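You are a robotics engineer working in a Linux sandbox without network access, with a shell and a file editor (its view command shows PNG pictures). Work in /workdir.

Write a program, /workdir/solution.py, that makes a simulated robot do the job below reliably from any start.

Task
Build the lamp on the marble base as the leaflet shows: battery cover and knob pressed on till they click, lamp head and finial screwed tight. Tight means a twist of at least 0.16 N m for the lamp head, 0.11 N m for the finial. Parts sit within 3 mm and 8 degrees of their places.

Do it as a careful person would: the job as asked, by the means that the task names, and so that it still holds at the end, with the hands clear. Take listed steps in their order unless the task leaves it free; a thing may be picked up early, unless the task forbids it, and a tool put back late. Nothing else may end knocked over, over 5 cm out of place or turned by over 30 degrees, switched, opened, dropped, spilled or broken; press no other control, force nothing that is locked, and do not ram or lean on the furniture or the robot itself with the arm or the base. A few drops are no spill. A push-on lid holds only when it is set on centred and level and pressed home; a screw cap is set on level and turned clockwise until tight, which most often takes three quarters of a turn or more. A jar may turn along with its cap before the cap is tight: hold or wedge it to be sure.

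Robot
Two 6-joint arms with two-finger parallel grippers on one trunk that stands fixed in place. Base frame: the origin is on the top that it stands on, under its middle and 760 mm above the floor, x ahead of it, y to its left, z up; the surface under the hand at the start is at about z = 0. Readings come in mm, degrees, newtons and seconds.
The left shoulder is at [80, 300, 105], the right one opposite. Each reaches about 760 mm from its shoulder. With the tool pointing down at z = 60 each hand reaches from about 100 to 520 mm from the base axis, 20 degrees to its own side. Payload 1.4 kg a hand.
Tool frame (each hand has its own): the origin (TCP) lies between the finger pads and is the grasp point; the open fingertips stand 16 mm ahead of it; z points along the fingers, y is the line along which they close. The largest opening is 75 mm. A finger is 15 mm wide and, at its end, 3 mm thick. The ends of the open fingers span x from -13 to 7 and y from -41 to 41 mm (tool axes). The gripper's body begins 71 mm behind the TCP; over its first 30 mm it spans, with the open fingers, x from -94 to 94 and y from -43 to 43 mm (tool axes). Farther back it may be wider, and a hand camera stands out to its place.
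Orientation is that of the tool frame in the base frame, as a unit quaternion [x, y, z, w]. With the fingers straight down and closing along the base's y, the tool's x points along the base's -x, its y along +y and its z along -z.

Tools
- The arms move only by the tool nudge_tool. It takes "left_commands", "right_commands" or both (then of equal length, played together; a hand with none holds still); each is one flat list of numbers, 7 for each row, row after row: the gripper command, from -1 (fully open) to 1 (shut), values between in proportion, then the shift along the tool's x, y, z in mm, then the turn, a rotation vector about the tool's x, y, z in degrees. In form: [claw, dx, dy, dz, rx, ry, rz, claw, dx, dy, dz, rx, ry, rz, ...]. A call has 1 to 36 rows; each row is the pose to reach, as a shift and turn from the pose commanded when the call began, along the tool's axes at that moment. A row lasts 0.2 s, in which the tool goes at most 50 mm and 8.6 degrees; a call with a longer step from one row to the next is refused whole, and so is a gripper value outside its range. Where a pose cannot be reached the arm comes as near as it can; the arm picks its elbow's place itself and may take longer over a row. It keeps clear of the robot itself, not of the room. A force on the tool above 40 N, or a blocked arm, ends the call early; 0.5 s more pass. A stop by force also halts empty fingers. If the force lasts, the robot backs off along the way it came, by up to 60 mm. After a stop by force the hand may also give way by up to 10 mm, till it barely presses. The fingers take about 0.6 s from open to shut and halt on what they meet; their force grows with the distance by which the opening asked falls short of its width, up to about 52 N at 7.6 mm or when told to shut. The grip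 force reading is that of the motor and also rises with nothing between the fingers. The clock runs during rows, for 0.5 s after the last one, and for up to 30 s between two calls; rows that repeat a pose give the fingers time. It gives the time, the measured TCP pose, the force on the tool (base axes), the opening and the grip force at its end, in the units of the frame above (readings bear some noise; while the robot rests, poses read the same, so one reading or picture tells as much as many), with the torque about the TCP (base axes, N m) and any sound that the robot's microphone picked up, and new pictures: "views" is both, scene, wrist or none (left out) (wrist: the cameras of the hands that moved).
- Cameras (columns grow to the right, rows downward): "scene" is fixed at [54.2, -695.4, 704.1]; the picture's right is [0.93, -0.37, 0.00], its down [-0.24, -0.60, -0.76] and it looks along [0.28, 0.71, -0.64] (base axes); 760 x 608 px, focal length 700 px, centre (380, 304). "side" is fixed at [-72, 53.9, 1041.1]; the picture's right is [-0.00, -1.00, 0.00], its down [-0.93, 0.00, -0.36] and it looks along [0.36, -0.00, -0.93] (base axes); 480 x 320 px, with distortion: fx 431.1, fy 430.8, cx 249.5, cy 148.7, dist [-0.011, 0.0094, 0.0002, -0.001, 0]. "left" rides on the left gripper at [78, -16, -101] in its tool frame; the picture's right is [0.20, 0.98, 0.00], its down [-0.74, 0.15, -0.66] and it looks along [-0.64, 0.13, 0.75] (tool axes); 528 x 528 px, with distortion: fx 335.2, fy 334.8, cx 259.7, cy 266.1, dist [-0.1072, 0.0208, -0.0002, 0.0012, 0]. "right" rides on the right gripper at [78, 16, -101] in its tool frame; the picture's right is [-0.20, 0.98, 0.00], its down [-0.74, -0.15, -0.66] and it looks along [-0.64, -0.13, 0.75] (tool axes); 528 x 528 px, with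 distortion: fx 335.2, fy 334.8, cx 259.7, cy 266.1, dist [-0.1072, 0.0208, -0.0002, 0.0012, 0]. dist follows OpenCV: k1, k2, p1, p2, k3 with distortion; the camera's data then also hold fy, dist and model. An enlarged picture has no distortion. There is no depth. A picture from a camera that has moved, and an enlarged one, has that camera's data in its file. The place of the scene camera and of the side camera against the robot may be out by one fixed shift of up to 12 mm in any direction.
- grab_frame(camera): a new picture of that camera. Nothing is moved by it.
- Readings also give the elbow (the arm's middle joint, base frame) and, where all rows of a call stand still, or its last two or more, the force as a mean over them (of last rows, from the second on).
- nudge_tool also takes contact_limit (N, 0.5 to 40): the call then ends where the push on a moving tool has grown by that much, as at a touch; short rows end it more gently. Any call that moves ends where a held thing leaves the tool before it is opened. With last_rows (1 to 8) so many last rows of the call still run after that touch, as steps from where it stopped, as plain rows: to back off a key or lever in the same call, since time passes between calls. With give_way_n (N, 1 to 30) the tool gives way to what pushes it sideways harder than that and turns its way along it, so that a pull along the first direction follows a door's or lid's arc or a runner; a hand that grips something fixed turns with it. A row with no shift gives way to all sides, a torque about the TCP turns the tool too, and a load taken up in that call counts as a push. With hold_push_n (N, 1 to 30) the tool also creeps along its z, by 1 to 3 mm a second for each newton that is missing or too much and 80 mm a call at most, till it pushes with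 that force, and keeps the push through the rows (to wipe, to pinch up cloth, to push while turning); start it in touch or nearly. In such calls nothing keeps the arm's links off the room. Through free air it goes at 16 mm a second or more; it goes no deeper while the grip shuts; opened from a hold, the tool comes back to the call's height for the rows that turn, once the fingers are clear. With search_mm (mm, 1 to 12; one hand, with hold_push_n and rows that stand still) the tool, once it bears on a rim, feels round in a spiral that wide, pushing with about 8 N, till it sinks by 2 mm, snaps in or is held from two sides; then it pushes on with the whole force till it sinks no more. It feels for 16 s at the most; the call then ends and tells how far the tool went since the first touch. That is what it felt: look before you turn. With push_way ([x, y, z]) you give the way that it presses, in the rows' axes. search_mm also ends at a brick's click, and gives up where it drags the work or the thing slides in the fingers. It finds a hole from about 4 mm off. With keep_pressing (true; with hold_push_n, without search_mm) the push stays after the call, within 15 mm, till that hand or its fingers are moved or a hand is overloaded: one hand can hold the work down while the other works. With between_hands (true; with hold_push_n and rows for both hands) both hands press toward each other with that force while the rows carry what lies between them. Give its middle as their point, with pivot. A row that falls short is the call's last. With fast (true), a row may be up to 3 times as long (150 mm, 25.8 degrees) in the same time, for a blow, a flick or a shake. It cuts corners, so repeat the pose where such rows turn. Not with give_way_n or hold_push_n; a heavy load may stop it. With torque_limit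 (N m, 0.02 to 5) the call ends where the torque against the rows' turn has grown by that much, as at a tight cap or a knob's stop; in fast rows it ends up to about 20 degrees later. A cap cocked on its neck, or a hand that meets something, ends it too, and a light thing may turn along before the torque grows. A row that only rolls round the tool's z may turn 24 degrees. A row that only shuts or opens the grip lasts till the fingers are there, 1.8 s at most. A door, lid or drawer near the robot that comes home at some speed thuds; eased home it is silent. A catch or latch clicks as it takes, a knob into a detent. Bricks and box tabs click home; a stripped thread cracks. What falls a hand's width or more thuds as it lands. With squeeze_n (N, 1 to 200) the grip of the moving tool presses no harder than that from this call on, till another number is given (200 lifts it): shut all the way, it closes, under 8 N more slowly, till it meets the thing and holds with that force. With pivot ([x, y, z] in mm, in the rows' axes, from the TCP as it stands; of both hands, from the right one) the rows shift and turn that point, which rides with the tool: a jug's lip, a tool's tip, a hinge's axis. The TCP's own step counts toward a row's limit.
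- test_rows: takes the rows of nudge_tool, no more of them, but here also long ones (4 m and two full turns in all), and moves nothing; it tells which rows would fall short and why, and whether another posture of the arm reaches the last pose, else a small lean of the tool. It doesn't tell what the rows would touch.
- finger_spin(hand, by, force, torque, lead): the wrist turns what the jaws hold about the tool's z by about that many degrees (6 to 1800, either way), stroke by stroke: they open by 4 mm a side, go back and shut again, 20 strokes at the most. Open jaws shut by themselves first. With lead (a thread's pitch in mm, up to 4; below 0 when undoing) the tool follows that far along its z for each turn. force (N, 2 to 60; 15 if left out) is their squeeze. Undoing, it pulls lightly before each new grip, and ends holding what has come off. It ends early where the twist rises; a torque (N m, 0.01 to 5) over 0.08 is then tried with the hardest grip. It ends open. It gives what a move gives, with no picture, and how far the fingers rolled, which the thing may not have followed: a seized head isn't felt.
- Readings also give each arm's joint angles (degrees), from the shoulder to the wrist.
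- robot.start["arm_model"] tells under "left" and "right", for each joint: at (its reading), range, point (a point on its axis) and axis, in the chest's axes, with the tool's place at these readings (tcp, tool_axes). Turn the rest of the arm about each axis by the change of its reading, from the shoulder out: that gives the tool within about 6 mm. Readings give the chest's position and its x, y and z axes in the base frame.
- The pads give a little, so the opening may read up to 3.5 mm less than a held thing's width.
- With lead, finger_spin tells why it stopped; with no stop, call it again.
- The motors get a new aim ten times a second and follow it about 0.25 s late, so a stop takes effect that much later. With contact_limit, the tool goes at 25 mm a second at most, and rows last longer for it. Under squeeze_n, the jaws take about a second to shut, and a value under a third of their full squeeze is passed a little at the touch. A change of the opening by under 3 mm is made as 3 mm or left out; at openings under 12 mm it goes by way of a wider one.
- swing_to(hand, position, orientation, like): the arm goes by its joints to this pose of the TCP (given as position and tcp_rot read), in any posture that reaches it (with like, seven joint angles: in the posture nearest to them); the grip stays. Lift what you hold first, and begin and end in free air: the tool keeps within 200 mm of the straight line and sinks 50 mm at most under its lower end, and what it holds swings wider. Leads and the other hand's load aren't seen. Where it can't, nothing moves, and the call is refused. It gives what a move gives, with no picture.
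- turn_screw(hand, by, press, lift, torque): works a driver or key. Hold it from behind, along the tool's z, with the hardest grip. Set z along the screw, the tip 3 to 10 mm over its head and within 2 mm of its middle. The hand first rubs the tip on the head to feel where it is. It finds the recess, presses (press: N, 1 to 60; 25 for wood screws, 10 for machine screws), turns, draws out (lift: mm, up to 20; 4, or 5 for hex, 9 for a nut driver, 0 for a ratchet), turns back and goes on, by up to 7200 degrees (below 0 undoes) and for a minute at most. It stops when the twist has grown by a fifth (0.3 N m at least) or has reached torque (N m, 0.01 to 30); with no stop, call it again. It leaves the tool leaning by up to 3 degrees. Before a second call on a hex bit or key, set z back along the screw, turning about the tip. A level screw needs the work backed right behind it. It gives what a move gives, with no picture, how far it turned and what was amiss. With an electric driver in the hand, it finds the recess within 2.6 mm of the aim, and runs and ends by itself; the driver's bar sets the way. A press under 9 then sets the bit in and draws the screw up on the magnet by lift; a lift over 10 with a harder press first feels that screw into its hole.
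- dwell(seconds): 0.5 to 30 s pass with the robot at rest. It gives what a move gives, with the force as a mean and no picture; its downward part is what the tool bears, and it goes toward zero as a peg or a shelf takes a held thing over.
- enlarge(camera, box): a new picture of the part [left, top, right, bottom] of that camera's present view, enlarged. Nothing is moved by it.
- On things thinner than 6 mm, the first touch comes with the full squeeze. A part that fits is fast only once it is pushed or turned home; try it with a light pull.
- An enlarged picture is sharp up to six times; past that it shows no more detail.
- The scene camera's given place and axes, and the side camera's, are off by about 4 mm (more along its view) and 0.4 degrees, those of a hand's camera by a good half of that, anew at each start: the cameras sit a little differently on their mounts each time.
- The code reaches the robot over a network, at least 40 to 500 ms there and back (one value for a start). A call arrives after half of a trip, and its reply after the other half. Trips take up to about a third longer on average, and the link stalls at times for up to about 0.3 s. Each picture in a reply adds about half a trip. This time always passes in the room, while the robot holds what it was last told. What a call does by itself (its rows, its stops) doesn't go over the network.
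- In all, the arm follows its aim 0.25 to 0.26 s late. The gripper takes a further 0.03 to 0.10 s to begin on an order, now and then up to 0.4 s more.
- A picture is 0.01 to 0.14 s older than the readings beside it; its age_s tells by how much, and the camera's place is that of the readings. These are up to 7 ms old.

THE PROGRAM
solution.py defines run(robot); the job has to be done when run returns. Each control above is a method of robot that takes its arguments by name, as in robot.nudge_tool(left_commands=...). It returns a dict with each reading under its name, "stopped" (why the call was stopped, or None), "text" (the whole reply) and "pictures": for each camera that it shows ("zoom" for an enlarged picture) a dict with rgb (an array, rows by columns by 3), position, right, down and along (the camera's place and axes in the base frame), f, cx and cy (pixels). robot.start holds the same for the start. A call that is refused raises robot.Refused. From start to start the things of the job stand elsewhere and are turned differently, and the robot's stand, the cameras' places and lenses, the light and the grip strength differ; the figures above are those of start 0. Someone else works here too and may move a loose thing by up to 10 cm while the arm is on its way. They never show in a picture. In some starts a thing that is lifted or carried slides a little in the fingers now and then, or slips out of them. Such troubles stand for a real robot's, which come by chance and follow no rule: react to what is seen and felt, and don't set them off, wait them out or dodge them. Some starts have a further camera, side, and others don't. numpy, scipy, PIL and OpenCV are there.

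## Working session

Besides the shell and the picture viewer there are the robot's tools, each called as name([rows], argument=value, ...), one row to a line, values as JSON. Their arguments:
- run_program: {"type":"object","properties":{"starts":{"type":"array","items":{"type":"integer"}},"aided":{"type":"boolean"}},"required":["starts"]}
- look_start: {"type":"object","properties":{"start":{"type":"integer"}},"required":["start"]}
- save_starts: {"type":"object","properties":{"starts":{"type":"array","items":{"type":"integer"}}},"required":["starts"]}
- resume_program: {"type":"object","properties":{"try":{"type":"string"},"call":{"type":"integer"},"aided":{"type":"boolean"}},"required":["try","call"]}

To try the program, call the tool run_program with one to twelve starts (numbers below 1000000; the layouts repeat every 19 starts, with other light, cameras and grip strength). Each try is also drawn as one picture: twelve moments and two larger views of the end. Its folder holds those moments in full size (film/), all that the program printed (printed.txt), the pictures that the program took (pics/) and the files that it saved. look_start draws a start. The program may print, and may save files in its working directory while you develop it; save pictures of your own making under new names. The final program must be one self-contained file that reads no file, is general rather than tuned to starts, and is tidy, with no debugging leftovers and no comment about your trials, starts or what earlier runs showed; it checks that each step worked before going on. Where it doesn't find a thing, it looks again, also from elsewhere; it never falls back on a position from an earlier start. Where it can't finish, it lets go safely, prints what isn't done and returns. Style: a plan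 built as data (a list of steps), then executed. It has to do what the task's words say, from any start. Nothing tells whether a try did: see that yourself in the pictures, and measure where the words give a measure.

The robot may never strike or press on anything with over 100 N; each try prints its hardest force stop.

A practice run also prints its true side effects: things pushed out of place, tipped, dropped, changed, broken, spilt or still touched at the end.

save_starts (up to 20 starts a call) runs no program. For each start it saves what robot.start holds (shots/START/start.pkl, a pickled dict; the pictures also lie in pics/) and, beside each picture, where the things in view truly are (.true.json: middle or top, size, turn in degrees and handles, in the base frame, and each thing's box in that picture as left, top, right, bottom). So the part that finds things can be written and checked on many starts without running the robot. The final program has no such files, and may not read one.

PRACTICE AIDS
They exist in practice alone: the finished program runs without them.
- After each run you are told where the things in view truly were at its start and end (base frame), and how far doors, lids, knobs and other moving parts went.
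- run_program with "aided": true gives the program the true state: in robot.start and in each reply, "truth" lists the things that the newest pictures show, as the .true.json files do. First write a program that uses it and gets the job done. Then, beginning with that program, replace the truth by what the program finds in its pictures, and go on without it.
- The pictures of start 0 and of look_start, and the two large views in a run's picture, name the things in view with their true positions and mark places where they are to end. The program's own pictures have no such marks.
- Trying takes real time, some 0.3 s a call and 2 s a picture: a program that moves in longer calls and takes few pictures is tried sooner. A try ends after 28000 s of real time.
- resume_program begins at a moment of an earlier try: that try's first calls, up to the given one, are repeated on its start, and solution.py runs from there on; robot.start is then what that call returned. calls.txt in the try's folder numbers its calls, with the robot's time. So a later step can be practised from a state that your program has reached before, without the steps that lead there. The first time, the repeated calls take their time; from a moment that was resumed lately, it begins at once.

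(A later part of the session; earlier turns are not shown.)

```bash
cd /workdir/dev; cat src/60_survey.py; cat t88.py; cat ed.py; nproc
```

```text
# ---------------------------------------------------------------- the survey

# Poses of the left hand (the right one's are their mirror images) that are above anything in the middle of the table:
# place, heading, tilt and roll.
FIRST_LOOKS = [((270, 220, 220), -35, 25, 0), ((310, 250, 235), -50, 40, 15), ((330, 210, 250), -70, 45, 0),
               ((250, 250, 265), -30, 55, -20), ((280, 130, 240), -40, 30, -25), ((230, 150, 230), -12, 38, 15)]


def on_tray_lip(points):
    """Whether each point of a tray is on the inner top edge of its rim, the one that is plain on any table."""
    return (points[:, 2] > 10.9) & (np.abs(points[:, :2]) < (160, 115)).all(1)


class Survey:
    """Calibrates the arms against what their cameras see, and finds the base and the trays."""

    def __init__(self, rig):
        self.rig, self.views, self.last_seen = rig, [], {}
        self.chains = [arm.chain for arm in rig.arms.values()]
        self.errors = np.zeros(2 * len(ERROR_SPREADS))

    def raise_hands(self):
        for arm in self.rig.arms.values():
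            arm.glide(turned(shifted(arm.tool(), [-15, 0, 55]), [0, -14, 0], arm.tool()[:3, 3]))
            arm.follow([arm.rest])
            arm.swing(arm.rest - [0, 2, 0, 0, 0, 0])

    def first_looks(self):
        for side, sign in SIDES.items():
            arm = self.rig.arms[side]
            for place, heading, tilt, roll in FIRST_LOOKS:
                axes = hand_axes(sign * heading, tilt) @ turn([0, 0, sign * roll])
                arm.follow([arm.chain.solve(pose(np.multiply(place, [1, sign, 1]), axes))])
                self.views.append(self.rig.look(arm))
            arm.follow([arm.rest])

    def match_features(self):
        """Calibrates on the features that the views share, and returns those with their places."""
        rows = track_features(self.views)

        def misses(values):
            set_errors(self.chains, self.views, values)
            return ray_misses(self.views, rows)[0].ravel()

        self.errors = refine(misses, np.tile(ERROR_SPREADS, 2), [30, 15, 8, 4, 2, 1, 1], self.errors, 0.1)
        miss, points = ray_misses(self.views, rows)
        good = np.linalg.norm(miss, axis=1) < 2
        good &= np.bincount(rows[:, 1].astype(int), good)[rows[:, 1].astype(int)] >= 3
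        log('features', len(rows), good.sum(), np.median(np.linalg.norm(miss, axis=1)), '\n', self.errors.reshape(2, -1))  # DEV
        return rows[good], points[good]

    def find_base(self, points):
        """Finds the base by its veins, which are thick with features, and then by its edges."""
        low = points[np.abs(points[:, 2] - SLAB_TOP) < 16]
        if len(low) < 20:
            raise Trouble("the marble base is not in sight")
        around = np.linalg.norm(low[:, None, :2] - low[:, :2], axis=2) < 80
        veins = low[around[around.sum(1).argmax()]]
        middle = np.r_[np.percentile(veins[:, :2], [5, 95], axis=0).mean(0), np.median(veins[:, 2]) - SLAB_TOP]
        found = [search(self.views, BASE, standing(middle + [x, y, 0], yaw), [12, 12, 0, 0, 0, 5], 4)
                 for x in (0, 20) for y in (-15, 15) for yaw in (-8, 0, 8)]
        frame = max(found, key=lambda frame: support(self.views, BASE, frame, 4))
        frame = search(self.views, BASE, frame, [6, 6, 4, 0, 0, 3], 2)
        log('base', middle, len(veins), frame[:3, 3], turn_of(frame), support(self.views, BASE, frame, 2))  # DEV
        self.rig.things["base"] = BASE, frame

    def find_trays(self):
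        base = self.rig.things["base"][1]
        for side, (x, y) in TRAY_BESIDE_BASE.items():
            found = [search(self.views, TRAY, base @ pose([x + dx, y + dy, 0]), [15, 15, 0, 0, 0, 3], 5)
                     for dx in (-25, 0, 25) for dy in (-12, 12)]
            frame = max(found, key=lambda frame: support(self.views, TRAY, frame, 5))
            frame = search(self.views, TRAY, frame, [8, 8, 0, 0, 0, 2], 1.5)
            log('tray', side, frame[:3, 3], turn_of(frame), (inverse(base) @ frame)[:3, 3], support(self.views, TRAY, frame, 2))  # DEV
            self.rig.things[f"{side} tray"] = TRAY, frame

    def level(self, rows, reaches):
        """Calibrates on the features and on the edges of the base and the trays, which stand level on the table."""
        names = [name for name in ("base", "left tray", "right tray") if name in self.rig.things]
        for reach in reaches:
            solids, frames = zip(*(self.rig.things[name] for name in names))
            chosen = {TRAY: on_tray_lip} if reach > 1.5 else {}
            edges = [[each.seek(reach) for each in outlines(self.views, solid, frame, chosen=chosen.get(solid))]
                     for solid, frame in zip(solids, frames)]
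            starts = [standing([*frame[:2, 3], 0], heading_of(frame[:3, 0])) for frame in frames]

            def misses(values):
                set_errors(self.chains, self.views, values[:len(self.errors)])
                result = [ray_misses(self.views, rows)[0].ravel()]
                for k, (x, y, yaw) in enumerate(values[len(self.errors):].reshape(-1, 3)):
                    self.rig.things[names[k]] = solids[k], moved(starts[k], np.array([x, y, 0, 0, 0, yaw]))
                    result += [each.misses(self.rig.things[names[k]][1]) for each in edges[k]]
                return np.concatenate(result)

            worth = 0.1 * np.concatenate([np.ones(3 * len(rows))] + [0.2 * each.strength for own in edges for each in own])
            values = refine(misses, np.r_[np.tile(ERROR_SPREADS, 2), np.tile([20, 20, 3], len(names))],
                            [2 * reach, reach, reach / 3], np.r_[self.errors, np.zeros(3 * len(names))], worth)
            self.errors = self.rig.errors = values[:len(self.errors)]
        m = misses(values); log('level', np.median(np.abs(m[:3 * len(rows)])), np.median(np.abs(m[3 * len(rows):][worth[3 * len(rows):] > .01])), [(self.rig.things[n][1][:2, 3], heading_of(self.rig.things[n][1][:3, 0])) for n in names], '\n', self.errors.reshape(2, -1))  # DEV

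    def fence(self):
        things = self.rig.things
        things["behind base"] = BEHIND_BASE, things["base"][1]
        for side in SIDES:
            things[f"past {side} tray"] = PAST_TRAY[side], things[f"{side} tray"][1]

    def ground(self, side):
        """Points all over a tray and the table beside it."""
        grid = np.array([[x, y, 12.0] for x in range(-210, 211, 21) for y in range(-180, 181, 20)])
        return apply(self.rig.things[f"{side} tray"][1], grid)

    def look_over(self, arm, points, count, earlier=()):
        """Takes views that, from different sides, show the points that earlier views show least."""
        foot, blinds = arm.chain.points[0], [self.rig.things[name] for name in ("base", f"{arm.side} foot")]

        choices = []
        for _ in range(3000):
            bearing, radius, z, tilt, askew, roll = self.rig.random.uniform([-85, 170, 125, -5, -75, -12], [85, 460, 250, 30, 75, 12])
            tool = pose(foot * [1, 1, 0] + radius * way(bearing) + z * UP, hand_axes(bearing + askew, tilt) @ turn([0, 0, roll]))
            if (q := self.rig.posture(arm, tool)) is not None:
                choices.append((q, self.rig.foresee(arm, q).merits(points, blinds)))
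                if len(choices) == 150:
                    break
        covered, chosen = sum((view.merits(points, blinds) for view in earlier), np.zeros(len(points))), []
        for _ in range(min(count, len(choices))):
            q, seen = choices.pop(int(np.argmax([seen @ 0.35 ** covered for _, seen in choices])))
            covered += seen
            chosen.append(q)
        log('cover', arm.side, np.percentile(covered, [2, 10, 25, 50]))  # DEV
        views = []
        while chosen:
            with contextlib.suppress(Trouble):
                self.rig.go(arm, chosen.pop(int(np.argmin([np.linalg.norm((q - arm.q) * JOINT_LEVERS) for q in chosen]))))
                views.append(self.rig.look(arm))
        return views

    def look_rolled(self, arm, rolls):
        """Takes a view of the base with the hand on its side, which tells the camera's errors from those of the wrist."""
        top = apply(self.rig.things["base"][1], oblong(110, 150, SLAB_TOP))
        self.rig.go(arm, self.rig.vantage(arm, top.mean(0), lambda view: view.merits(top).sum(), rolls=rolls, stay=False))
        self.views.append(self.rig.look(arm))

    @contextlib.contextmanager
    def keeping_out(self, solid, frame):
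        """Keeps the hands, for a while, out of room in which things may stand unseen."""
        self.rig.things["unseen"] = solid, frame
        try:
            yield
        finally:
            del self.rig.things["unseen"]

    def has_base_moved(self):
        """Whether the hands' cameras ought to show the base where it is thought to be, and do not."""
        frame, others = self.rig.things["base"][1], hiders(self.rig.things, "base")
        others += [arm.bodies()[-1] for arm in self.rig.arms.values()]
        views = [view for view in map(self.rig.look, self.rig.arms.values())
                 if Outline(view, BASE, frame, others).lengths.sum() > 200]
        log('    base shown', [round(support([view], BASE, frame, 2.5, others), 2) for view in views])  # DEV
        return max((support([view], BASE, frame, 2.5, others) for view in views), default=1) < BARELY_SEEN

    def seek_base(self):
        """Finds the base anew, around where it was, and gives the move that it has made."""
        old, views = self.rig.things["base"][1], []
        for arm in self.rig.arms.values():
            self.rig.rest()
            with self.keeping_out(UNSEEN_LAMP, old):
                views += self.look_over(arm, apply(old, np.vstack([circle(radius, SLAB_TOP, 16) for radius in (40, 90, 140)])), 3, views)
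        found = [search(views, BASE, old @ standing([x, y, 0], yaw), [14, 14, 0, 0, 0, 6], 4)
                 for x, y in itertools.product(range(-100, 101, 25), repeat=2) for yaw in (-12, 0, 12)]
        frame = search(views, BASE, max(found, key=lambda frame: support(views, BASE, frame, 3)), [6, 6, 0, 0, 0, 3], 1.5)
        frame = fit(views, BASE, frame, [2, 2, 0, 0, 0, 1], [2, 1.5, 1])
        log('  base again', (frame - old)[:3, 3], turn_of(frame @ inverse(old)), support(views, BASE, frame, 1.0))  # DEV
        if support(views, BASE, frame, 1.0) < WELL_SEEN:
            raise Moved("base")
        return frame @ inverse(old)

    def forget(self, names):
        self.last_seen.update({name: self.rig.things.pop(name)[1] for name in names if name in self.rig.things})
        return names

    def arms_near(self, place):
        """The free arms, the one nearer to a place first."""
        return sorted((arm for arm in self.rig.arms.values() if not arm.load),
                      key=lambda arm: np.linalg.norm(arm.chain.points[0] - place))

    def seek(self, names):
        """Finds parts anew, and others that have strayed: around where the first was, and failing that all over the table."""
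        things, views, names = self.rig.things, [], self.forget(names)
        place = self.last_seen.get(names[0], things["left tray"][1])[:3, 3]
        arms = self.arms_near(place)
        near = floor_under(things, np.vstack([circle(radius, 0, 16, place) for radius in (15, 35, 60, 90, 120)])) + 12 * UP
        middle = apply(things["base"][1], [[x, y, 12] for x in range(-260, 121, 20) for y in range(-120, 121, 20)])
        rounds = [(arm, near, 3) for arm in arms] + [(arm, np.vstack([self.ground(arm.side), middle]), 9) for arm in arms]
        for arm, points, count in rounds:
            self.rig.rest()
            with self.keeping_out(UNSEEN_PARTS, pose(points.mean(0) * [1, 1, 0])):
                views += self.look_over(arm, points, count, views)
            names = list(dict.fromkeys(names + self.forget(strayed(things, views))))
            missing = Finder(things, views).find([name for name in names if name not in things], SURELY_SEEN, fallen=True)
            if not missing:
                break
        else:
            Finder(things, views).find(missing, WELL_SEEN, fallen=True)
            self.forget(missing)
        for name in names:
            if name in things and 180 in PARTS[name].falls:
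                self.examine(name)

    def examine(self, name):
        """Looks closely at a part whose outline hardly tells which way up it is."""
        (solid, frame), others = self.rig.things[name], hiders(self.rig.things, name)
        middle, probes = apply(frame, solid.middle), apply(frame, solid.probes[::7])
        arm = self.arms_near(middle)[0]
        self.rig.rest()
        self.rig.go(arm, self.rig.vantage(arm, middle, lambda view: view.merits(probes, others).mean() * (
            0.1 + abs(unit(middle - view.eye) @ frame[:3, 2])) ** 3, 60))
        view = self.rig.look_closely(arm, middle, 2 * solid.bound + 24)
        seen = way_up(view, PARTS[name], frame, others)
        log('  examined', name, (seen - frame)[:3, 3], round(lean_of(frame)), round(lean_of(seen))); show(view, [(solid, seen)])  # DEV
        if seen[:3, 2] @ frame[:3, 2] < 0.97:
            seen = shifted(seen, (middle - apply(seen, solid.middle)) * [1, 1, 0])
            self.rig.things[name] = solid, shifted(seen, (lowest([(solid, frame)]) - lowest([(solid, seen)])) * UP)

    def run(self):
        things = self.rig.things
        self.raise_hands()
        self.first_looks()
        rows, points = self.match_features()
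        self.find_base(points)
        self.level(rows, [4, 2.5])
        self.find_trays()
        self.fence()
        for side, arm in self.rig.arms.items():
            with self.keeping_out(UNSEEN_PARTS, things[f"{side} tray"][1]):
                self.views += self.look_over(arm, self.ground(side), 9, self.views)
                for rolls in ((-115, -70), (70, 115)):
                    with contextlib.suppress(Trouble):
                        self.look_rolled(arm, rolls)
                self.rig.go(arm, arm.rest)
        rows = self.match_features()[0]
        self.level(rows, [7, 4, 2.5, 2, 1.5])
        finder = Finder(things, self.views)
        if doubtful := finder.find(PARTS, SURELY_SEEN):
            finder.find(doubtful, BARELY_SEEN)
            self.seek(doubtful)
from svl import *
VERB.append(1)
b,at=replay('032_186');P=PARTS['clear block']
for ks in((98,99,100),(103,104,105)):
    V=[at(k) for k in ks];t=time.time();Finder(b.things,V).find(['clear block'],.42,True);print(time.time()-t)
w,h,y=b.best_way(PLAN[4],b.things['clear block'][1],{});T=b.things['clear block'][1]@h.grip;print(w,h.arm.side,h.play,T[:3,1],180-lean_of(T))
b,at=replay('032_179');R=b.rig;L,A=R.arms['left'],R.arms['right']
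at(76);T=dict(b.things);v=at(75);b.things.update(T)
for s,a in R.arms.items():a.q,a.slack,a.opening=v.d['states'][s]
L.opening=30.8
L.follow=lambda way,pace:print(R.gap(L,L.q),[(L.chain.true_pose(q)[:3,3].round(),round(R.gap(L,q),1)) for q in way]);b.hands.back_off(L)
def sub(p,*pairs):
    import glob
    p=glob.glob('/workdir/dev/src/'+p+'*')[0] if p[0].isdigit() else p
    s=open(p).read()
    for a,b in zip(pairs[::2],pairs[1::2]):
        if isinstance(a,tuple):
            i=s.index(a[0]);j=s.index(a[1],i) if a[1] else len(s);s=s[:i]+b+s[j:]
        else:
            assert s.count(a)==1,(p,a,s.count(a));s=s.replace(a,b)
    open(p,'w').write(s)
2
```

```bash
cd /workdir/dev; cat src/80_lamp.py
```

```text
# ---------------------------------------------------------------- building the lamp

STATIONS = [(-140, 0), (-165, 30), (-165, -30), (-110, 50), (-110, -50), (-200, 0)]
APPROACH, GAP = 18.0, 5.0
EASY = -25.0
ATTEMPTS, ENTRIES = 8, 4
PITCH, FIRST_TURN, PROOF_TURN, MOST_STROKES = 1.25, 35.0, 30.0, 70
# Twists in N m: the noise of a reading, what tells a seated part from a running one, and what would turn the base.
TWIST_NOISE, SEATED_TWIST, MOST_TWIST = 0.04, 0.08, 0.45


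@dataclass
class Step:
    """A part, its seat in the frame of the base, and how it gets there."""
    name: str
    seat: tuple
    guide: str          # the thing that it goes onto or into
    gates: tuple        # the heights of its foot at which it has to be lined up with the guide
    finish: str = "rest"
    mouth: float = 0.0  # the height, over its foot, of the hole that the guide enters
    tight: float = 0.0  # the twist, in N m, that a screwed part must bear
    squeeze: float = 0.0    # the grip, in N, under which the fingers slip on it at a twist safely over that

    @property
    def travel(self):
        return self.gates[-1] - self.seat[2]

    def is_entered(self, height):
        """Whether the part, with its foot at this height, is on its guide; a thread lets it hardly sink at first."""
        return height < self.gates[-1] - {"rest": min(4.5, 0.44 * self.travel), "screw": -1.3}.get(self.finish, 1.5)


class Builder:
    def __init__(self, rig, survey):
        self.rig, self.survey, self.things, self.hands = rig, survey, rig.things, Hands(rig)
        self.built, self.eyes = ["base"], []

    def seat(self, step, yaw=0.0, height=None):
        return self.things["base"][1] @ standing([*step.seat[:2], step.seat[2] if height is None else height], yaw)

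    def best_way(self, step, frame, known):
        """The worth of the best way to take a part from a pose straight to its seat, the hold, and its turn there."""
        def worth(hold, yaw):
            gate = self.seat(step, yaw, step.gates[-1])
            key = hold.arm.side, *(gate @ hold.grip)[:3].round(2).ravel()
            if key not in known:
                heights = step.gates[0] - step.gates[-1] + APPROACH, -8
                known[key] = self.hands.worth(step.name, hold, gate, heights, EASE)
            return known[key]

        def whole(hold, yaw):
            twist = 0.5 * worth(hold, yaw - 45) if step.finish == "screw" else 0
            return hold.worth + worth(hold, yaw) + twist, hold, yaw

        yaws = np.arange(0, 360, PARTS[step.name].period or 15)
        ways = itertools.starmap(whole, itertools.product(self.hands.holds(step.name, frame), yaws))
        return max(ways, key=lambda way: way[0], default=(-np.inf, None, 0))

    def best_relay(self, step, known):
        """The worth of the best way by a free place on the table, the hold, and the poses to let go and to rest in."""
        part, frame = PARTS[step.name], self.things[step.name][1]
        holds, lying = self.hands.holds(step.name, frame), lean_of(frame) > LYING
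        best = -np.inf, None, None, None
        for place in floor_under(self.things, apply(self.things["base"][1], np.c_[STATIONS, np.zeros(len(STATIONS))])):
            @functools.cache
            def onward(yaw, lean):
                there = part.resting(place, yaw, lean)
                handiness = len(self.hands.holds(step.name, there)) - 90 - abs(lean) / 3 if lean else -np.inf
                return max(self.best_way(step, there, known)[0], handiness)

            for (rest, release), yaw in itertools.product(part.rightings(frame), range(0, 360, 30 if lying or part.period else 360)):
                settled = part.resting(place, yaw, rest)
                if clearance([(part.solid, settled)], [thing for name, thing in self.things.items() if name != step.name]) < 12:
                    continue
                for hold in sorted(holds, key=lambda hold: -hold.worth)[:16 if lying else 4]:
                    for spin in range(0, 360, 360 if lying or part.period else 30):
                        let_go = part.resting(place, yaw + spin, release)
                        worth = hold.worth + self.hands.worth(step.name, hold, let_go) - ((release - rest) / 12) ** 2
                        if worth / 2 > best[0] and (worth := worth / 2 + onward(yaw, rest)) > best[0]:
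                            best = worth, hold, let_go, settled
            if best[0] > EASY - 5:
                break
        return best

    def choose_axis(self, name):
        """Turns the frame of a fallen part about its axis, so that its x is a good line for the fingers to close on."""
        part, frame = PARTS[name], self.things[name][1]
        if lean_of(frame) > LYING and part.period < 90:
            spins = range(0, 180, part.period) if part.period else heading_of(frame[2, :2]) + np.arange(-90, 90, 20)
            frames = [frame @ standing((0, 0, 0), spin) for spin in spins]
            level = [each for each in frames if abs(each[2, 0]) < np.abs(frames)[:, 2, 0].min() + 0.12]
            self.things[name] = part.solid, max(level, key=lambda each: sum(
                np.exp(hold.worth / 10) for hold in self.hands.holds(name, each)))

    def fetch(self, step):
        """Takes a part so that it can go to its seat, if need be after setting it down elsewhere first."""
        known = {}
        for relays in range(5):
            self.choose_axis(step.name)
            worth, hold, yaw = self.best_way(step, self.things[step.name][1], known)
            relay = self.best_relay(step, known) if worth == -np.inf or worth < EASY and not relays else (-np.inf,)
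            log('  way', worth, hold and (hold.arm.side, round(180 - lean_of(hold.grip)), round(hold.worth, 1)), 'relay', relay[0], [round(lean_of(f)) for f in relay[2:] if f is not None])  # DEV
            if max(worth, relay[0]) == -np.inf:
                break
            if worth >= relay[0]:
                self.hands.take(step.name, hold)
                return hold, yaw
            _, hold, let_go, settled = relay
            self.hands.take(step.name, hold)
            self.hands.set_down(step.name, hold, let_go, settled)
            if lean_of(settled) > LYING and not PARTS[step.name].period:
                self.survey.seek([step.name])
                if step.name not in self.things:
                    break
        raise Trouble(f"no grip takes the {step.name} to its seat")

    def lamp(self):
        return [self.things[name] for name in self.built]

    def watch(self, arm, step, goal):
        """Chooses two postures, this arm's own if it will do, from which the part and its guide show from two sides."""
        watcher, solid, lamp = arm.partner, PARTS[step.name].solid, self.lamp()
        guide, mouth = self.things[step.guide], apply(goal, step.mouth * UP)

        def shows(view):
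            shown = (Outline(view, solid, goal, lamp),
                     Outline(view, *guide, lamp + [(solid, goal)],
                             lambda points: np.linalg.norm(apply(guide[1], points) - mouth, axis=1) < 45))
            return np.sqrt(np.prod([edges.lengths @ edges.normals[:, 0] ** 2 for edges in shown]))

        def merit(view):
            across = abs(np.cross(unit((mouth - first.eye) * [1, 1, 0]), unit((mouth - view.eye) * [1, 1, 0]))[2])
            return across * shows(view) * (0.02 + view.inside(view.project(mouth), 70))

        first, self.eyes = self.rig.foresee(arm, arm.q), [(arm, None)]
        for _ in range(2 if step.mouth else 1):
            self.eyes.append((watcher, self.rig.vantage(watcher, mouth, merit, *((90, (-125, 125)) if step.mouth else ()))))
            first = self.rig.foresee(*self.eyes[-1])
            log('    watch', self.eyes[-1][1], first.eye - mouth, 'shows', shows(first))  # DEV

    def sight(self, step, frame, spreads, axes=np.eye(3)):
        """A part's pose against the lamp, near where it is thought to be, and how well the pictures show it and the lamp."""
        solid, lamp, views = PARTS[step.name].solid, self.lamp(), []
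        low, high = min(0, step.gates[-1] - frame[2, 3]) + step.mouth - 42, solid.height + 5
        self.eyes.reverse()
        for arm, q in self.eyes:
            if q is not None:
                self.rig.go(arm, q)
            views.append(self.rig.look_closely(arm, apply(frame, (low + high) / 2 * UP), max(135, high - low, 2.2 * solid.radius)))

        def related(span):
            own = list(map(copy.copy, views))
            seen = relate(own, solid, frame, spreads, lamp, apply(frame, step.mouth * UP), span, axes)
            return (seen, own, [PARTS[step.name].shown([view], seen, 0.4, lamp) for view in own],
                    max(support(own, *thing, 0.5, lamp + [(solid, seen)]) for thing in lamp))

        seen, views, sure, lamp_seen = max(map(related, (2.5, 8.5)), key=lambda each: np.mean(each[2]) + each[3])
        log('    sight', (seen - frame)[:3, 3], turn_of(seen @ inverse(frame)), 'support', np.round(sure, 2), 'off', (inverse(self.seat(step, 0, 0)) @ seen)[:3, 3], 'lean', round(lean_of(seen), 1), [v.number for v in views]); [show(view, [(solid, seen), *self.lamp()]) for view in views]  # DEV
        log('    lamp seen', round(lamp_seen, 2))  # DEV
        return seen, max(sure), lamp_seen

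    def measure(self, arm, step):
        """Measures the held part against the lamp."""
        solid, held = arm.load
        seen, sure, lamp_seen = self.sight(step, arm.tool() @ held, [2, 2, 2, 1, 3, 1], arm.tool()[:3, :3])
        if lamp_seen < BARELY_SEEN and self.survey.has_base_moved():
            raise Moved("base")
        if sure < BARELY_SEEN:
            raise Trouble(f"the {step.name} is not in the fingers as it should be")
        arm.load = solid, inverse(arm.tool()) @ seen
        return seen

    def aim(self, step, yaw, height):
        """The part's pose at a height on the axis of its guide."""
        goal, guide = self.seat(step, yaw, height), self.things[step.guide][1]
        if step.guide != "base":
            goal[:2, 3] = (guide[:3, 3] + (height - guide[2, 3]) * guide[:3, 2])[:2]
        return goal

    def bring(self, arm, step, goal, sideways=0.45, height=1.6, tries=8):
        """Settles the held part on a pose."""
        held, heading = arm.load[1], 0.8 if PARTS[step.name].period == 180 else 3.0
        return arm.settle(goal @ inverse(held), apply(held, step.mouth * UP), (sideways, height, 1.3, heading), tries)

    def present(self, arm, step, yaw):
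        """Carries the held part to a little over its guide, with the other hand watching."""
        self.rig.reach(arm, self.aim(step, yaw, step.gates[0] + APPROACH) @ inverse(arm.load[1]))
        if step.mouth:
            arm.glide(self.aim(step, yaw, step.gates[-1] + APPROACH) @ inverse(arm.load[1]), 15)
        self.watch(arm, step, self.aim(step, yaw, step.gates[-1] + GAP))
        self.measure(arm, step)
        for gate in step.gates[1:-1]:
            arm.glide(self.aim(step, yaw, gate + GAP) @ inverse(arm.load[1]), 15)
            for height in (gate + GAP, gate - GAP):
                self.bring(arm, step, self.aim(step, yaw, height), 1.0, 2.5, 3)
        arm.glide(self.aim(step, yaw, step.gates[-1] + GAP) @ inverse(arm.load[1]), 15)

    def enter(self, arm, step, yaw):
        """Lines the held part up with its guide and eases it a little way on; tells whether it has gone on straight."""
        gate, over = (self.aim(step, yaw, step.gates[-1] + gap) for gap in (0, GAP))
        arm.sounds = arm.partner.sounds = ""
        for _ in range(3):
            self.bring(arm, step, over)
            if np.linalg.norm(apply(inverse(over) @ self.measure(arm, step), step.mouth * UP)[:2]) < 1.0:
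                break
        self.bring(arm, step, over)
        for depth in (-2, 0.5, 3, 5.5, 8.5)[:5 if step.travel > 15 else 4]:
            self.bring(arm, step, shifted(gate, -depth * UP), 0.7, 1.5, 4 if depth < 1 else 2)
        seen = self.measure(arm, step)
        if step.finish in ("push", "click") and not self.is_on(step, seen) and np.linalg.norm((seen - gate)[:2, 3]) < 1.3:
            self.push(arm, shifted(gate, -3 * UP), 8)
            seen = self.measure(arm, step)
        return self.is_on(step, seen) and (lean_of(seen) < 3.8 or self.has_clicked())

    def lower(self, arm, step, yaw):
        """Lowers the part till it is seated or the palm comes near the rod, and gives how far it stays short of that."""
        goal = self.aim(step, yaw, step.seat[2]) @ inverse(arm.load[1])
        while clearance([(PALM, goal), (CAMERA, goal)], self.things.values()) < 4 and goal[2, 3] < arm.tool()[2, 3]:
            goal = shifted(goal, 2 * UP)
        arm.glide(goal, 12, free=False)
        log('    lowered', (inverse(self.seat(step)) @ arm.tool() @ arm.load[1])[:3, 3], 'wanted', (inverse(self.seat(step)) @ goal @ arm.load[1])[:3, 3])  # DEV
        return (arm.tool() - goal)[2, 3]

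    def push(self, arm, goal, force):
        """Pushes the held part down toward a pose, for a moment, with so many N."""
        if (q := arm.chain.solve(goal @ inverse(arm.load[1]), arm.q)) is not None:
            arm.send([q + arm.pushing(q, -share * force * UP) for share in (0.3, 0.6, 0.85, 1, 1, 1, 0.6, 0.2, 0)])

    def press(self, arm, step, yaw):
        """Pushes the held part down, harder and harder, till it clicks or, if it has no catch, till it is seated."""
        arm.set_opening(0, squeeze_n=45)
        for force in (14, 24, 34, 42):
            self.push(arm, self.aim(step, yaw, step.seat[2]), force)
            log('    press', force, arm.sounds)  # DEV
            if step.finish == "click" and self.has_clicked():
                return
            if step.finish == "push" and self.height(step, self.measure(arm, step)) < 0.6 + force / 25:
                return
        raise Trouble(f"the {step.name} does not go home")

    def height(self, step, frame):
        """How far a part is over its seat."""
        return (frame - self.seat(step))[2, 3]

    def best_sweep(self, step):
        """The hold with which a hand can circle farthest round a part on the lamp, at its start, and how far."""
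        part, frame, sweeps = PARTS[step.name], self.things[step.name][1], []
        for arm, tilt in itertools.product(self.rig.arms.values(), part.tilts):
            facing, run = heading_of(apply(inverse(frame), arm.chain.points[0])) + 180, 0
            for heading in facing + np.arange(-70, 71, 5):
                hold = Hold(arm, part.grip(heading, tilt), part.width)
                run = run + 5 if self.hands.worth(step.name, hold, frame, (2, -8)) > -12 else 0
                sweeps.append((run - 15, hold))
        sweep, hold = max(sweeps, key=lambda each: each[0])
        if sweep < 25:
            raise Trouble(f"no hand has room to turn the {step.name}")
        hold.grip = standing((0, 0, 0), -5) @ hold.grip
        return hold, sweep

    def is_fast(self, arm):
        """Tries with a light pull whether the held part is fixed."""
        before = arm.tool()
        arm.glide(shifted(before, 4.5 * UP), 10, free=False)
        log('    PULL', (arm.tool() - before)[:3, 3])  # DEV
        return (arm.tool() - before)[2, 3] < 2.8

    def twist(self, arm, pivot, angle, limit):
        """Circles clockwise round a pivot, and gives the twist read at the end, or infinity if it passed the limit."""
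        try:
            arm.circle(arm.tool(), pivot, -angle, push=0.7, free=False, torque_limit=limit)
        except Stopped as stop:
            if "torque" not in str(stop):
                raise
            return np.inf
        return arm.reply[f"{arm.side}_torque"][2]

    def idle_twist(self, arm, pivot, angle):
        """The twist that friction in the joints shows after a stroke with open fingers."""
        readings = [self.twist(arm, pivot, angle, 5)]
        readings += [self.rig.robot.dwell(seconds=0.5)[f"{arm.side}_torque"][2] for _ in range(4)]
        return np.mean(readings)

    def screw(self, step):
        """Turns a part that is started on its thread, stroke by stroke, till it has twice borne more than it must.

        Long strokes end at the first resistance; short ones, in which the fingers may slip, then tighten the part."""
        hold, sweep = self.best_sweep(step)
        arm, tool, pivot = hold.arm, self.things[step.name][1] @ hold.grip, self.things[step.name][1][:3, 3]
        last, hold.grip = (standing((0, 0, 0), -angle) @ hold.grip for angle in (sweep, sweep / 2))
        self.hands.straddle(step.name, hold, tool, turned(tool, -sweep * UP, pivot))
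        frame = self.things[step.name][1]
        pivot, floor = frame[:3, 3], frame[2, 3] - max(self.height(step, frame), 0)
        idle = self.idle_twist(arm, pivot, sweep / 2)
        squeeze, resists, proofs = step.squeeze, False, 0
        log('    screw', arm.side, sweep, pivot - self.seat(step)[:3, 3], 'idle', round(idle, 3))  # DEV
        for _ in range(MOST_STROKES):
            angle = min(sweep, PROOF_TURN) if resists else sweep
            tool = standing(pivot, heading_of(frame[:3, 0]) + angle) @ last
            back = turn_of(tool @ inverse(arm.tool()))[2]
            arm.circle(turned(tool, -back * UP, pivot), pivot, back)
            arm.settle(tool, PAD, (1.5, 1.5, 1.5, 4), 3)
            self.hands.close(step.name, hold, squeeze)
            before = arm.tool()
            felt = self.twist(arm, pivot, angle, MOST_TWIST if resists else step.tight + SEATED_TWIST) - idle
            change = arm.tool() @ inverse(before)
            log('    STROKE', _, angle, round(squeeze), 'felt', round(felt, 2), 'turned', turn_of(change), 'drift', apply(change, pivot) - pivot, 'F', arm.reply[arm.side + '_wrist_force'], arm.reply[arm.side + '_grip_force'], arm.opening, arm.sounds)  # DEV
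            arm.set_opening(hold.width + PLAY)
            if turn_of(change)[2] < -40:
                drift = (apply(change, pivot) - pivot)[:2]
                pivot[:2] += np.clip(0.5 * np.linalg.solve(np.eye(2) - change[:2, :2], drift), -1, 1)
            pivot[2] = max(floor, pivot[2] + PITCH * turn_of(change)[2] / 360)
            if resists and felt > step.tight + TWIST_NOISE:
                proofs += 1
            elif resists and felt > SEATED_TWIST:
                squeeze = min(1.12 * squeeze, 48)
            resists = felt > SEATED_TWIST
            if proofs == 2:
                self.hands.back_off(arm)
                return
        raise Trouble(f"the {step.name} does not get tight")

    def is_near(self, step, frame):
        return np.linalg.norm((frame - self.seat(step))[:2, 3]) < 15

    def is_on(self, step, frame):
        """Whether a part at this pose is on its guide."""
        x, y, z = apply(inverse(self.seat(step, 0, 0)), frame[:3, 3])
        return np.hypot(x, y) < 8 and step.is_entered(z)

    def has_clicked(self):
        return any("snap" in arm.sounds for arm in self.rig.arms.values())

    def is_home(self, step, frame):
        """Whether a part on its guide is right down and, if it has a catch, has clicked."""
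        return self.height(step, frame) < 1.2 and lean_of(frame) < 4 and (step.finish != "click" or self.has_clicked())

    def find_on_lamp(self, step, frame):
        """Looks for a part on its guide, first from where the hands are and then from better places."""
        part, seat = PARTS[step.name], self.seat(step, heading_of((inverse(self.seat(step)) @ frame)[:3, 0]))
        for anew, guess in ((False, seat), (True, seat), (True, frame)):
            if anew:
                for arm in self.rig.arms.values():
                    self.rig.go(arm, self.rig.vantage(arm, apply(guess, part.solid.middle), lambda view: Outline(
                        view, part.solid, guess, self.lamp()).lengths.sum(), stay=False))
            self.eyes = [(arm, None) for arm in self.rig.arms.values()]
            with contextlib.suppress(Trouble):
                seen, sure, _ = self.sight(step, guess, [1, 1, 3, 1.5, 1.5, 5 * (part.period > 0)])
                if sure > WELL_SEEN and self.is_on(step, seen):
                    self.things[step.name] = part.solid, seen
                    return True
        return False

    def check(self, step):
        """Makes sure that a part is on its seat."""
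        if not self.find_on_lamp(step, self.things[step.name][1]):
            raise Trouble(f"the {step.name} is not on the lamp")
        miss = inverse(self.seat(step)) @ self.things[step.name][1]
        log('    CHECK', step.name, miss[:3, 3], round(lean_of(miss), 1))  # DEV
        if np.linalg.norm(miss[:3, 3]) > 2.8 or lean_of(miss) > 6:
            raise Trouble(f"the {step.name} is {np.linalg.norm(miss[:3, 3]):.1f} mm off its seat")

    def attempt(self, step):
        """Brings a part from where it is, which may be part of the way onto its guide, to its seat."""
        if step.name not in self.things:
            raise Trouble(f"the {step.name} is not in sight")
        frame = self.things[step.name][1]
        if not self.is_on(step, frame):
            hold, yaw = self.fetch(step)
            self.present(hold.arm, step, yaw)
            for _ in range(ENTRIES):
                if self.enter(hold.arm, step, yaw) and self.seat_held(hold, step, yaw):
                    break
                log('    AGAIN')  # DEV
                hold.arm.glide(self.aim(step, yaw, step.gates[-1] + GAP + 2) @ inverse(hold.arm.load[1]), 12, free=False)
            else:
                raise Trouble(f"the {step.name} does not go on")
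        elif step.finish != "screw" and not self.is_home(step, frame):
            hold = max(self.hands.holds(step.name, frame), key=lambda hold: hold.worth, default=None)
            if hold is None:
                raise Trouble(f"no grip reaches the {step.name} on the lamp")
            self.hands.grasp(step.name, hold)
            self.watch(hold.arm, step, frame)
            if not self.seat_held(hold, step, heading_of((inverse(self.seat(step)) @ frame)[:3, 0])):
                raise Trouble(f"the {step.name} is stuck")
        if step.finish == "screw":
            self.screw(step)
        self.check(step)

    def seat_held(self, hold, step, yaw):
        """Seats a held part that is on its guide, or starts it on its thread, and lets go; tells whether it could."""
        arm = hold.arm
        if step.finish == "screw":
            frame = arm.tool() @ arm.load[1]
            self.rig.go(arm.partner, arm.partner.rest)
            arm.circle(arm.tool(), frame[:3, 3], -FIRST_TURN, push=1.5, free=False)
            if not self.is_fast(arm):
                return False
            frame = self.aim(step, yaw, step.gates[-1] - 0.5)
        else:
            short = self.lower(arm, step, yaw)
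            if step.finish != "rest":
                self.press(arm, step, yaw)
            elif short > 6:
                return False
            frame = arm.tool() @ arm.load[1]
        self.hands.let_go(step.name, hold, frame)
        return True

    def free_hands(self, step):
        """Leaves a held part on its guide or puts it back, and draws both hands clear of things."""
        if hold := self.hands.hold:
            hold.arm.set_opening(0)
            frame = hold.arm.tool() @ hold.arm.load[1]
            if hold.arm.opening < 3 or self.is_on(step, frame) and (step.finish != "screw" or self.is_fast(hold.arm)):
                self.hands.let_go(step.name, hold, frame)
            else:
                if self.is_near(step, frame):
                    hold.arm.glide(shifted(hold.arm.tool(), max(step.gates[0] + APPROACH - frame[2, 3], 5) * UP), 15)
                self.hands.put_back(step.name, hold)
        for arm in self.rig.arms.values():
            if self.rig.gap(arm, arm.q) < 8:
                arm.set_opening(max(arm.asked_opening, arm.opening + EASE * (arm.asked_opening == 0)))
                self.hands.back_off(arm)

    def recover(self, step, trouble):
        """Frees the hands and finds again what has moved, and the part, on the lamp or on the table."""
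        self.free_hands(step)
        if isinstance(trouble, Moved):
            if trouble.names != ["base"]:
                self.survey.seek(trouble.names)
                return
            move = self.survey.seek_base()
            self.things.update({name: (solid, move @ frame) for name, (solid, frame) in zip(self.built, self.lamp())})
        frame = self.things[step.name][1] if step.name in self.things else self.survey.last_seen.get(step.name)
        if frame is None or not (self.is_near(step, frame) and self.find_on_lamp(step, frame)):
            self.survey.seek([step.name])

    def do(self, step):
        setback = None
        for arm in self.rig.arms.values():
            arm.sounds = ""
        for _ in range(ATTEMPTS):
            try:
                if setback:
                    self.recover(step, setback)
                self.attempt(step)
                self.built.append(step.name)
                return
            except Trouble as trouble:
                print(f"{step.name}: {trouble}")
                setback = trouble
                log('TROUBLE', trouble, traceback.format_exc().splitlines()[-5:-1:2])  # DEV
        with contextlib.suppress(Trouble):
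            self.free_hands(step)
        raise Trouble(f"the {step.name} could not be fitted")


STUD_TOP = 244.0
PLAN = [
    Step("battery pack", (*WELL, 20), "base", (SLAB_TOP,), "push"),
    Step("dimmer knob", (*STEM, 32), "base", (40.5,), "click"),
    Step("battery cover", (*WELL, 32), "base", (42,), "click"),
    Step("column foot", (0, 0, 32), "base", (ROD_TOP,)),
    Step("clear block", (0, 0, 44), "base", (ROD_TOP,)),
    Step("first ring", (0, 0, 70), "base", (ROD_TOP,)),
    Step("amber block", (0, 0, 80), "base", (ROD_TOP,)),
    Step("second ring", (0, 0, 104), "base", (ROD_TOP,)),
    Step("green block", (0, 0, 114), "base", (ROD_TOP,)),
    Step("third ring", (0, 0, 134), "base", (ROD_TOP,)),
    Step("red bead", (0, 0, 144), "base", (ROD_TOP,)),
    Step("lamp head", (0, 0, 162), "base", (ROD_TOP,), "screw", tight=0.16, squeeze=20),
    Step("diffuser tube", (0, 0, 178), "lamp head", (STUD_TOP, 223, 183)),
    Step("lampshade", (0, 0, 150.5), "lamp head", (STUD_TOP, 171.5), mouth=73),
    Step("finial", (0, 0, 237.3), "lamp head", (STUD_TOP,), "screw", tight=0.11, squeeze=26),
]


def run(robot):
    robot = Spy(robot, robot.start, 0); pickle.dump(robot.start, open('start.pkl', 'wb'))  # DEV
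    rig = Rig(robot)
    builder = Builder(rig, Survey(rig))
    try:
        builder.survey.run()
        for step in PLAN:
            builder.layout = -1; snapshot(builder, PLAN.index(step)); log('STEP', step.name)  # DEV
            builder.do(step)
        print("The lamp is built.")
    except Trouble as trouble:
        log(traceback.format_exc())  # DEV
        print(f"Giving up: {trouble}. Not fitted: {', '.join(step.name for step in PLAN if step.name not in builder.built)}.")
    try:
        rig.rest()
    except Trouble as trouble:
        print(f"The hands stay where they are: {trouble}.")
```

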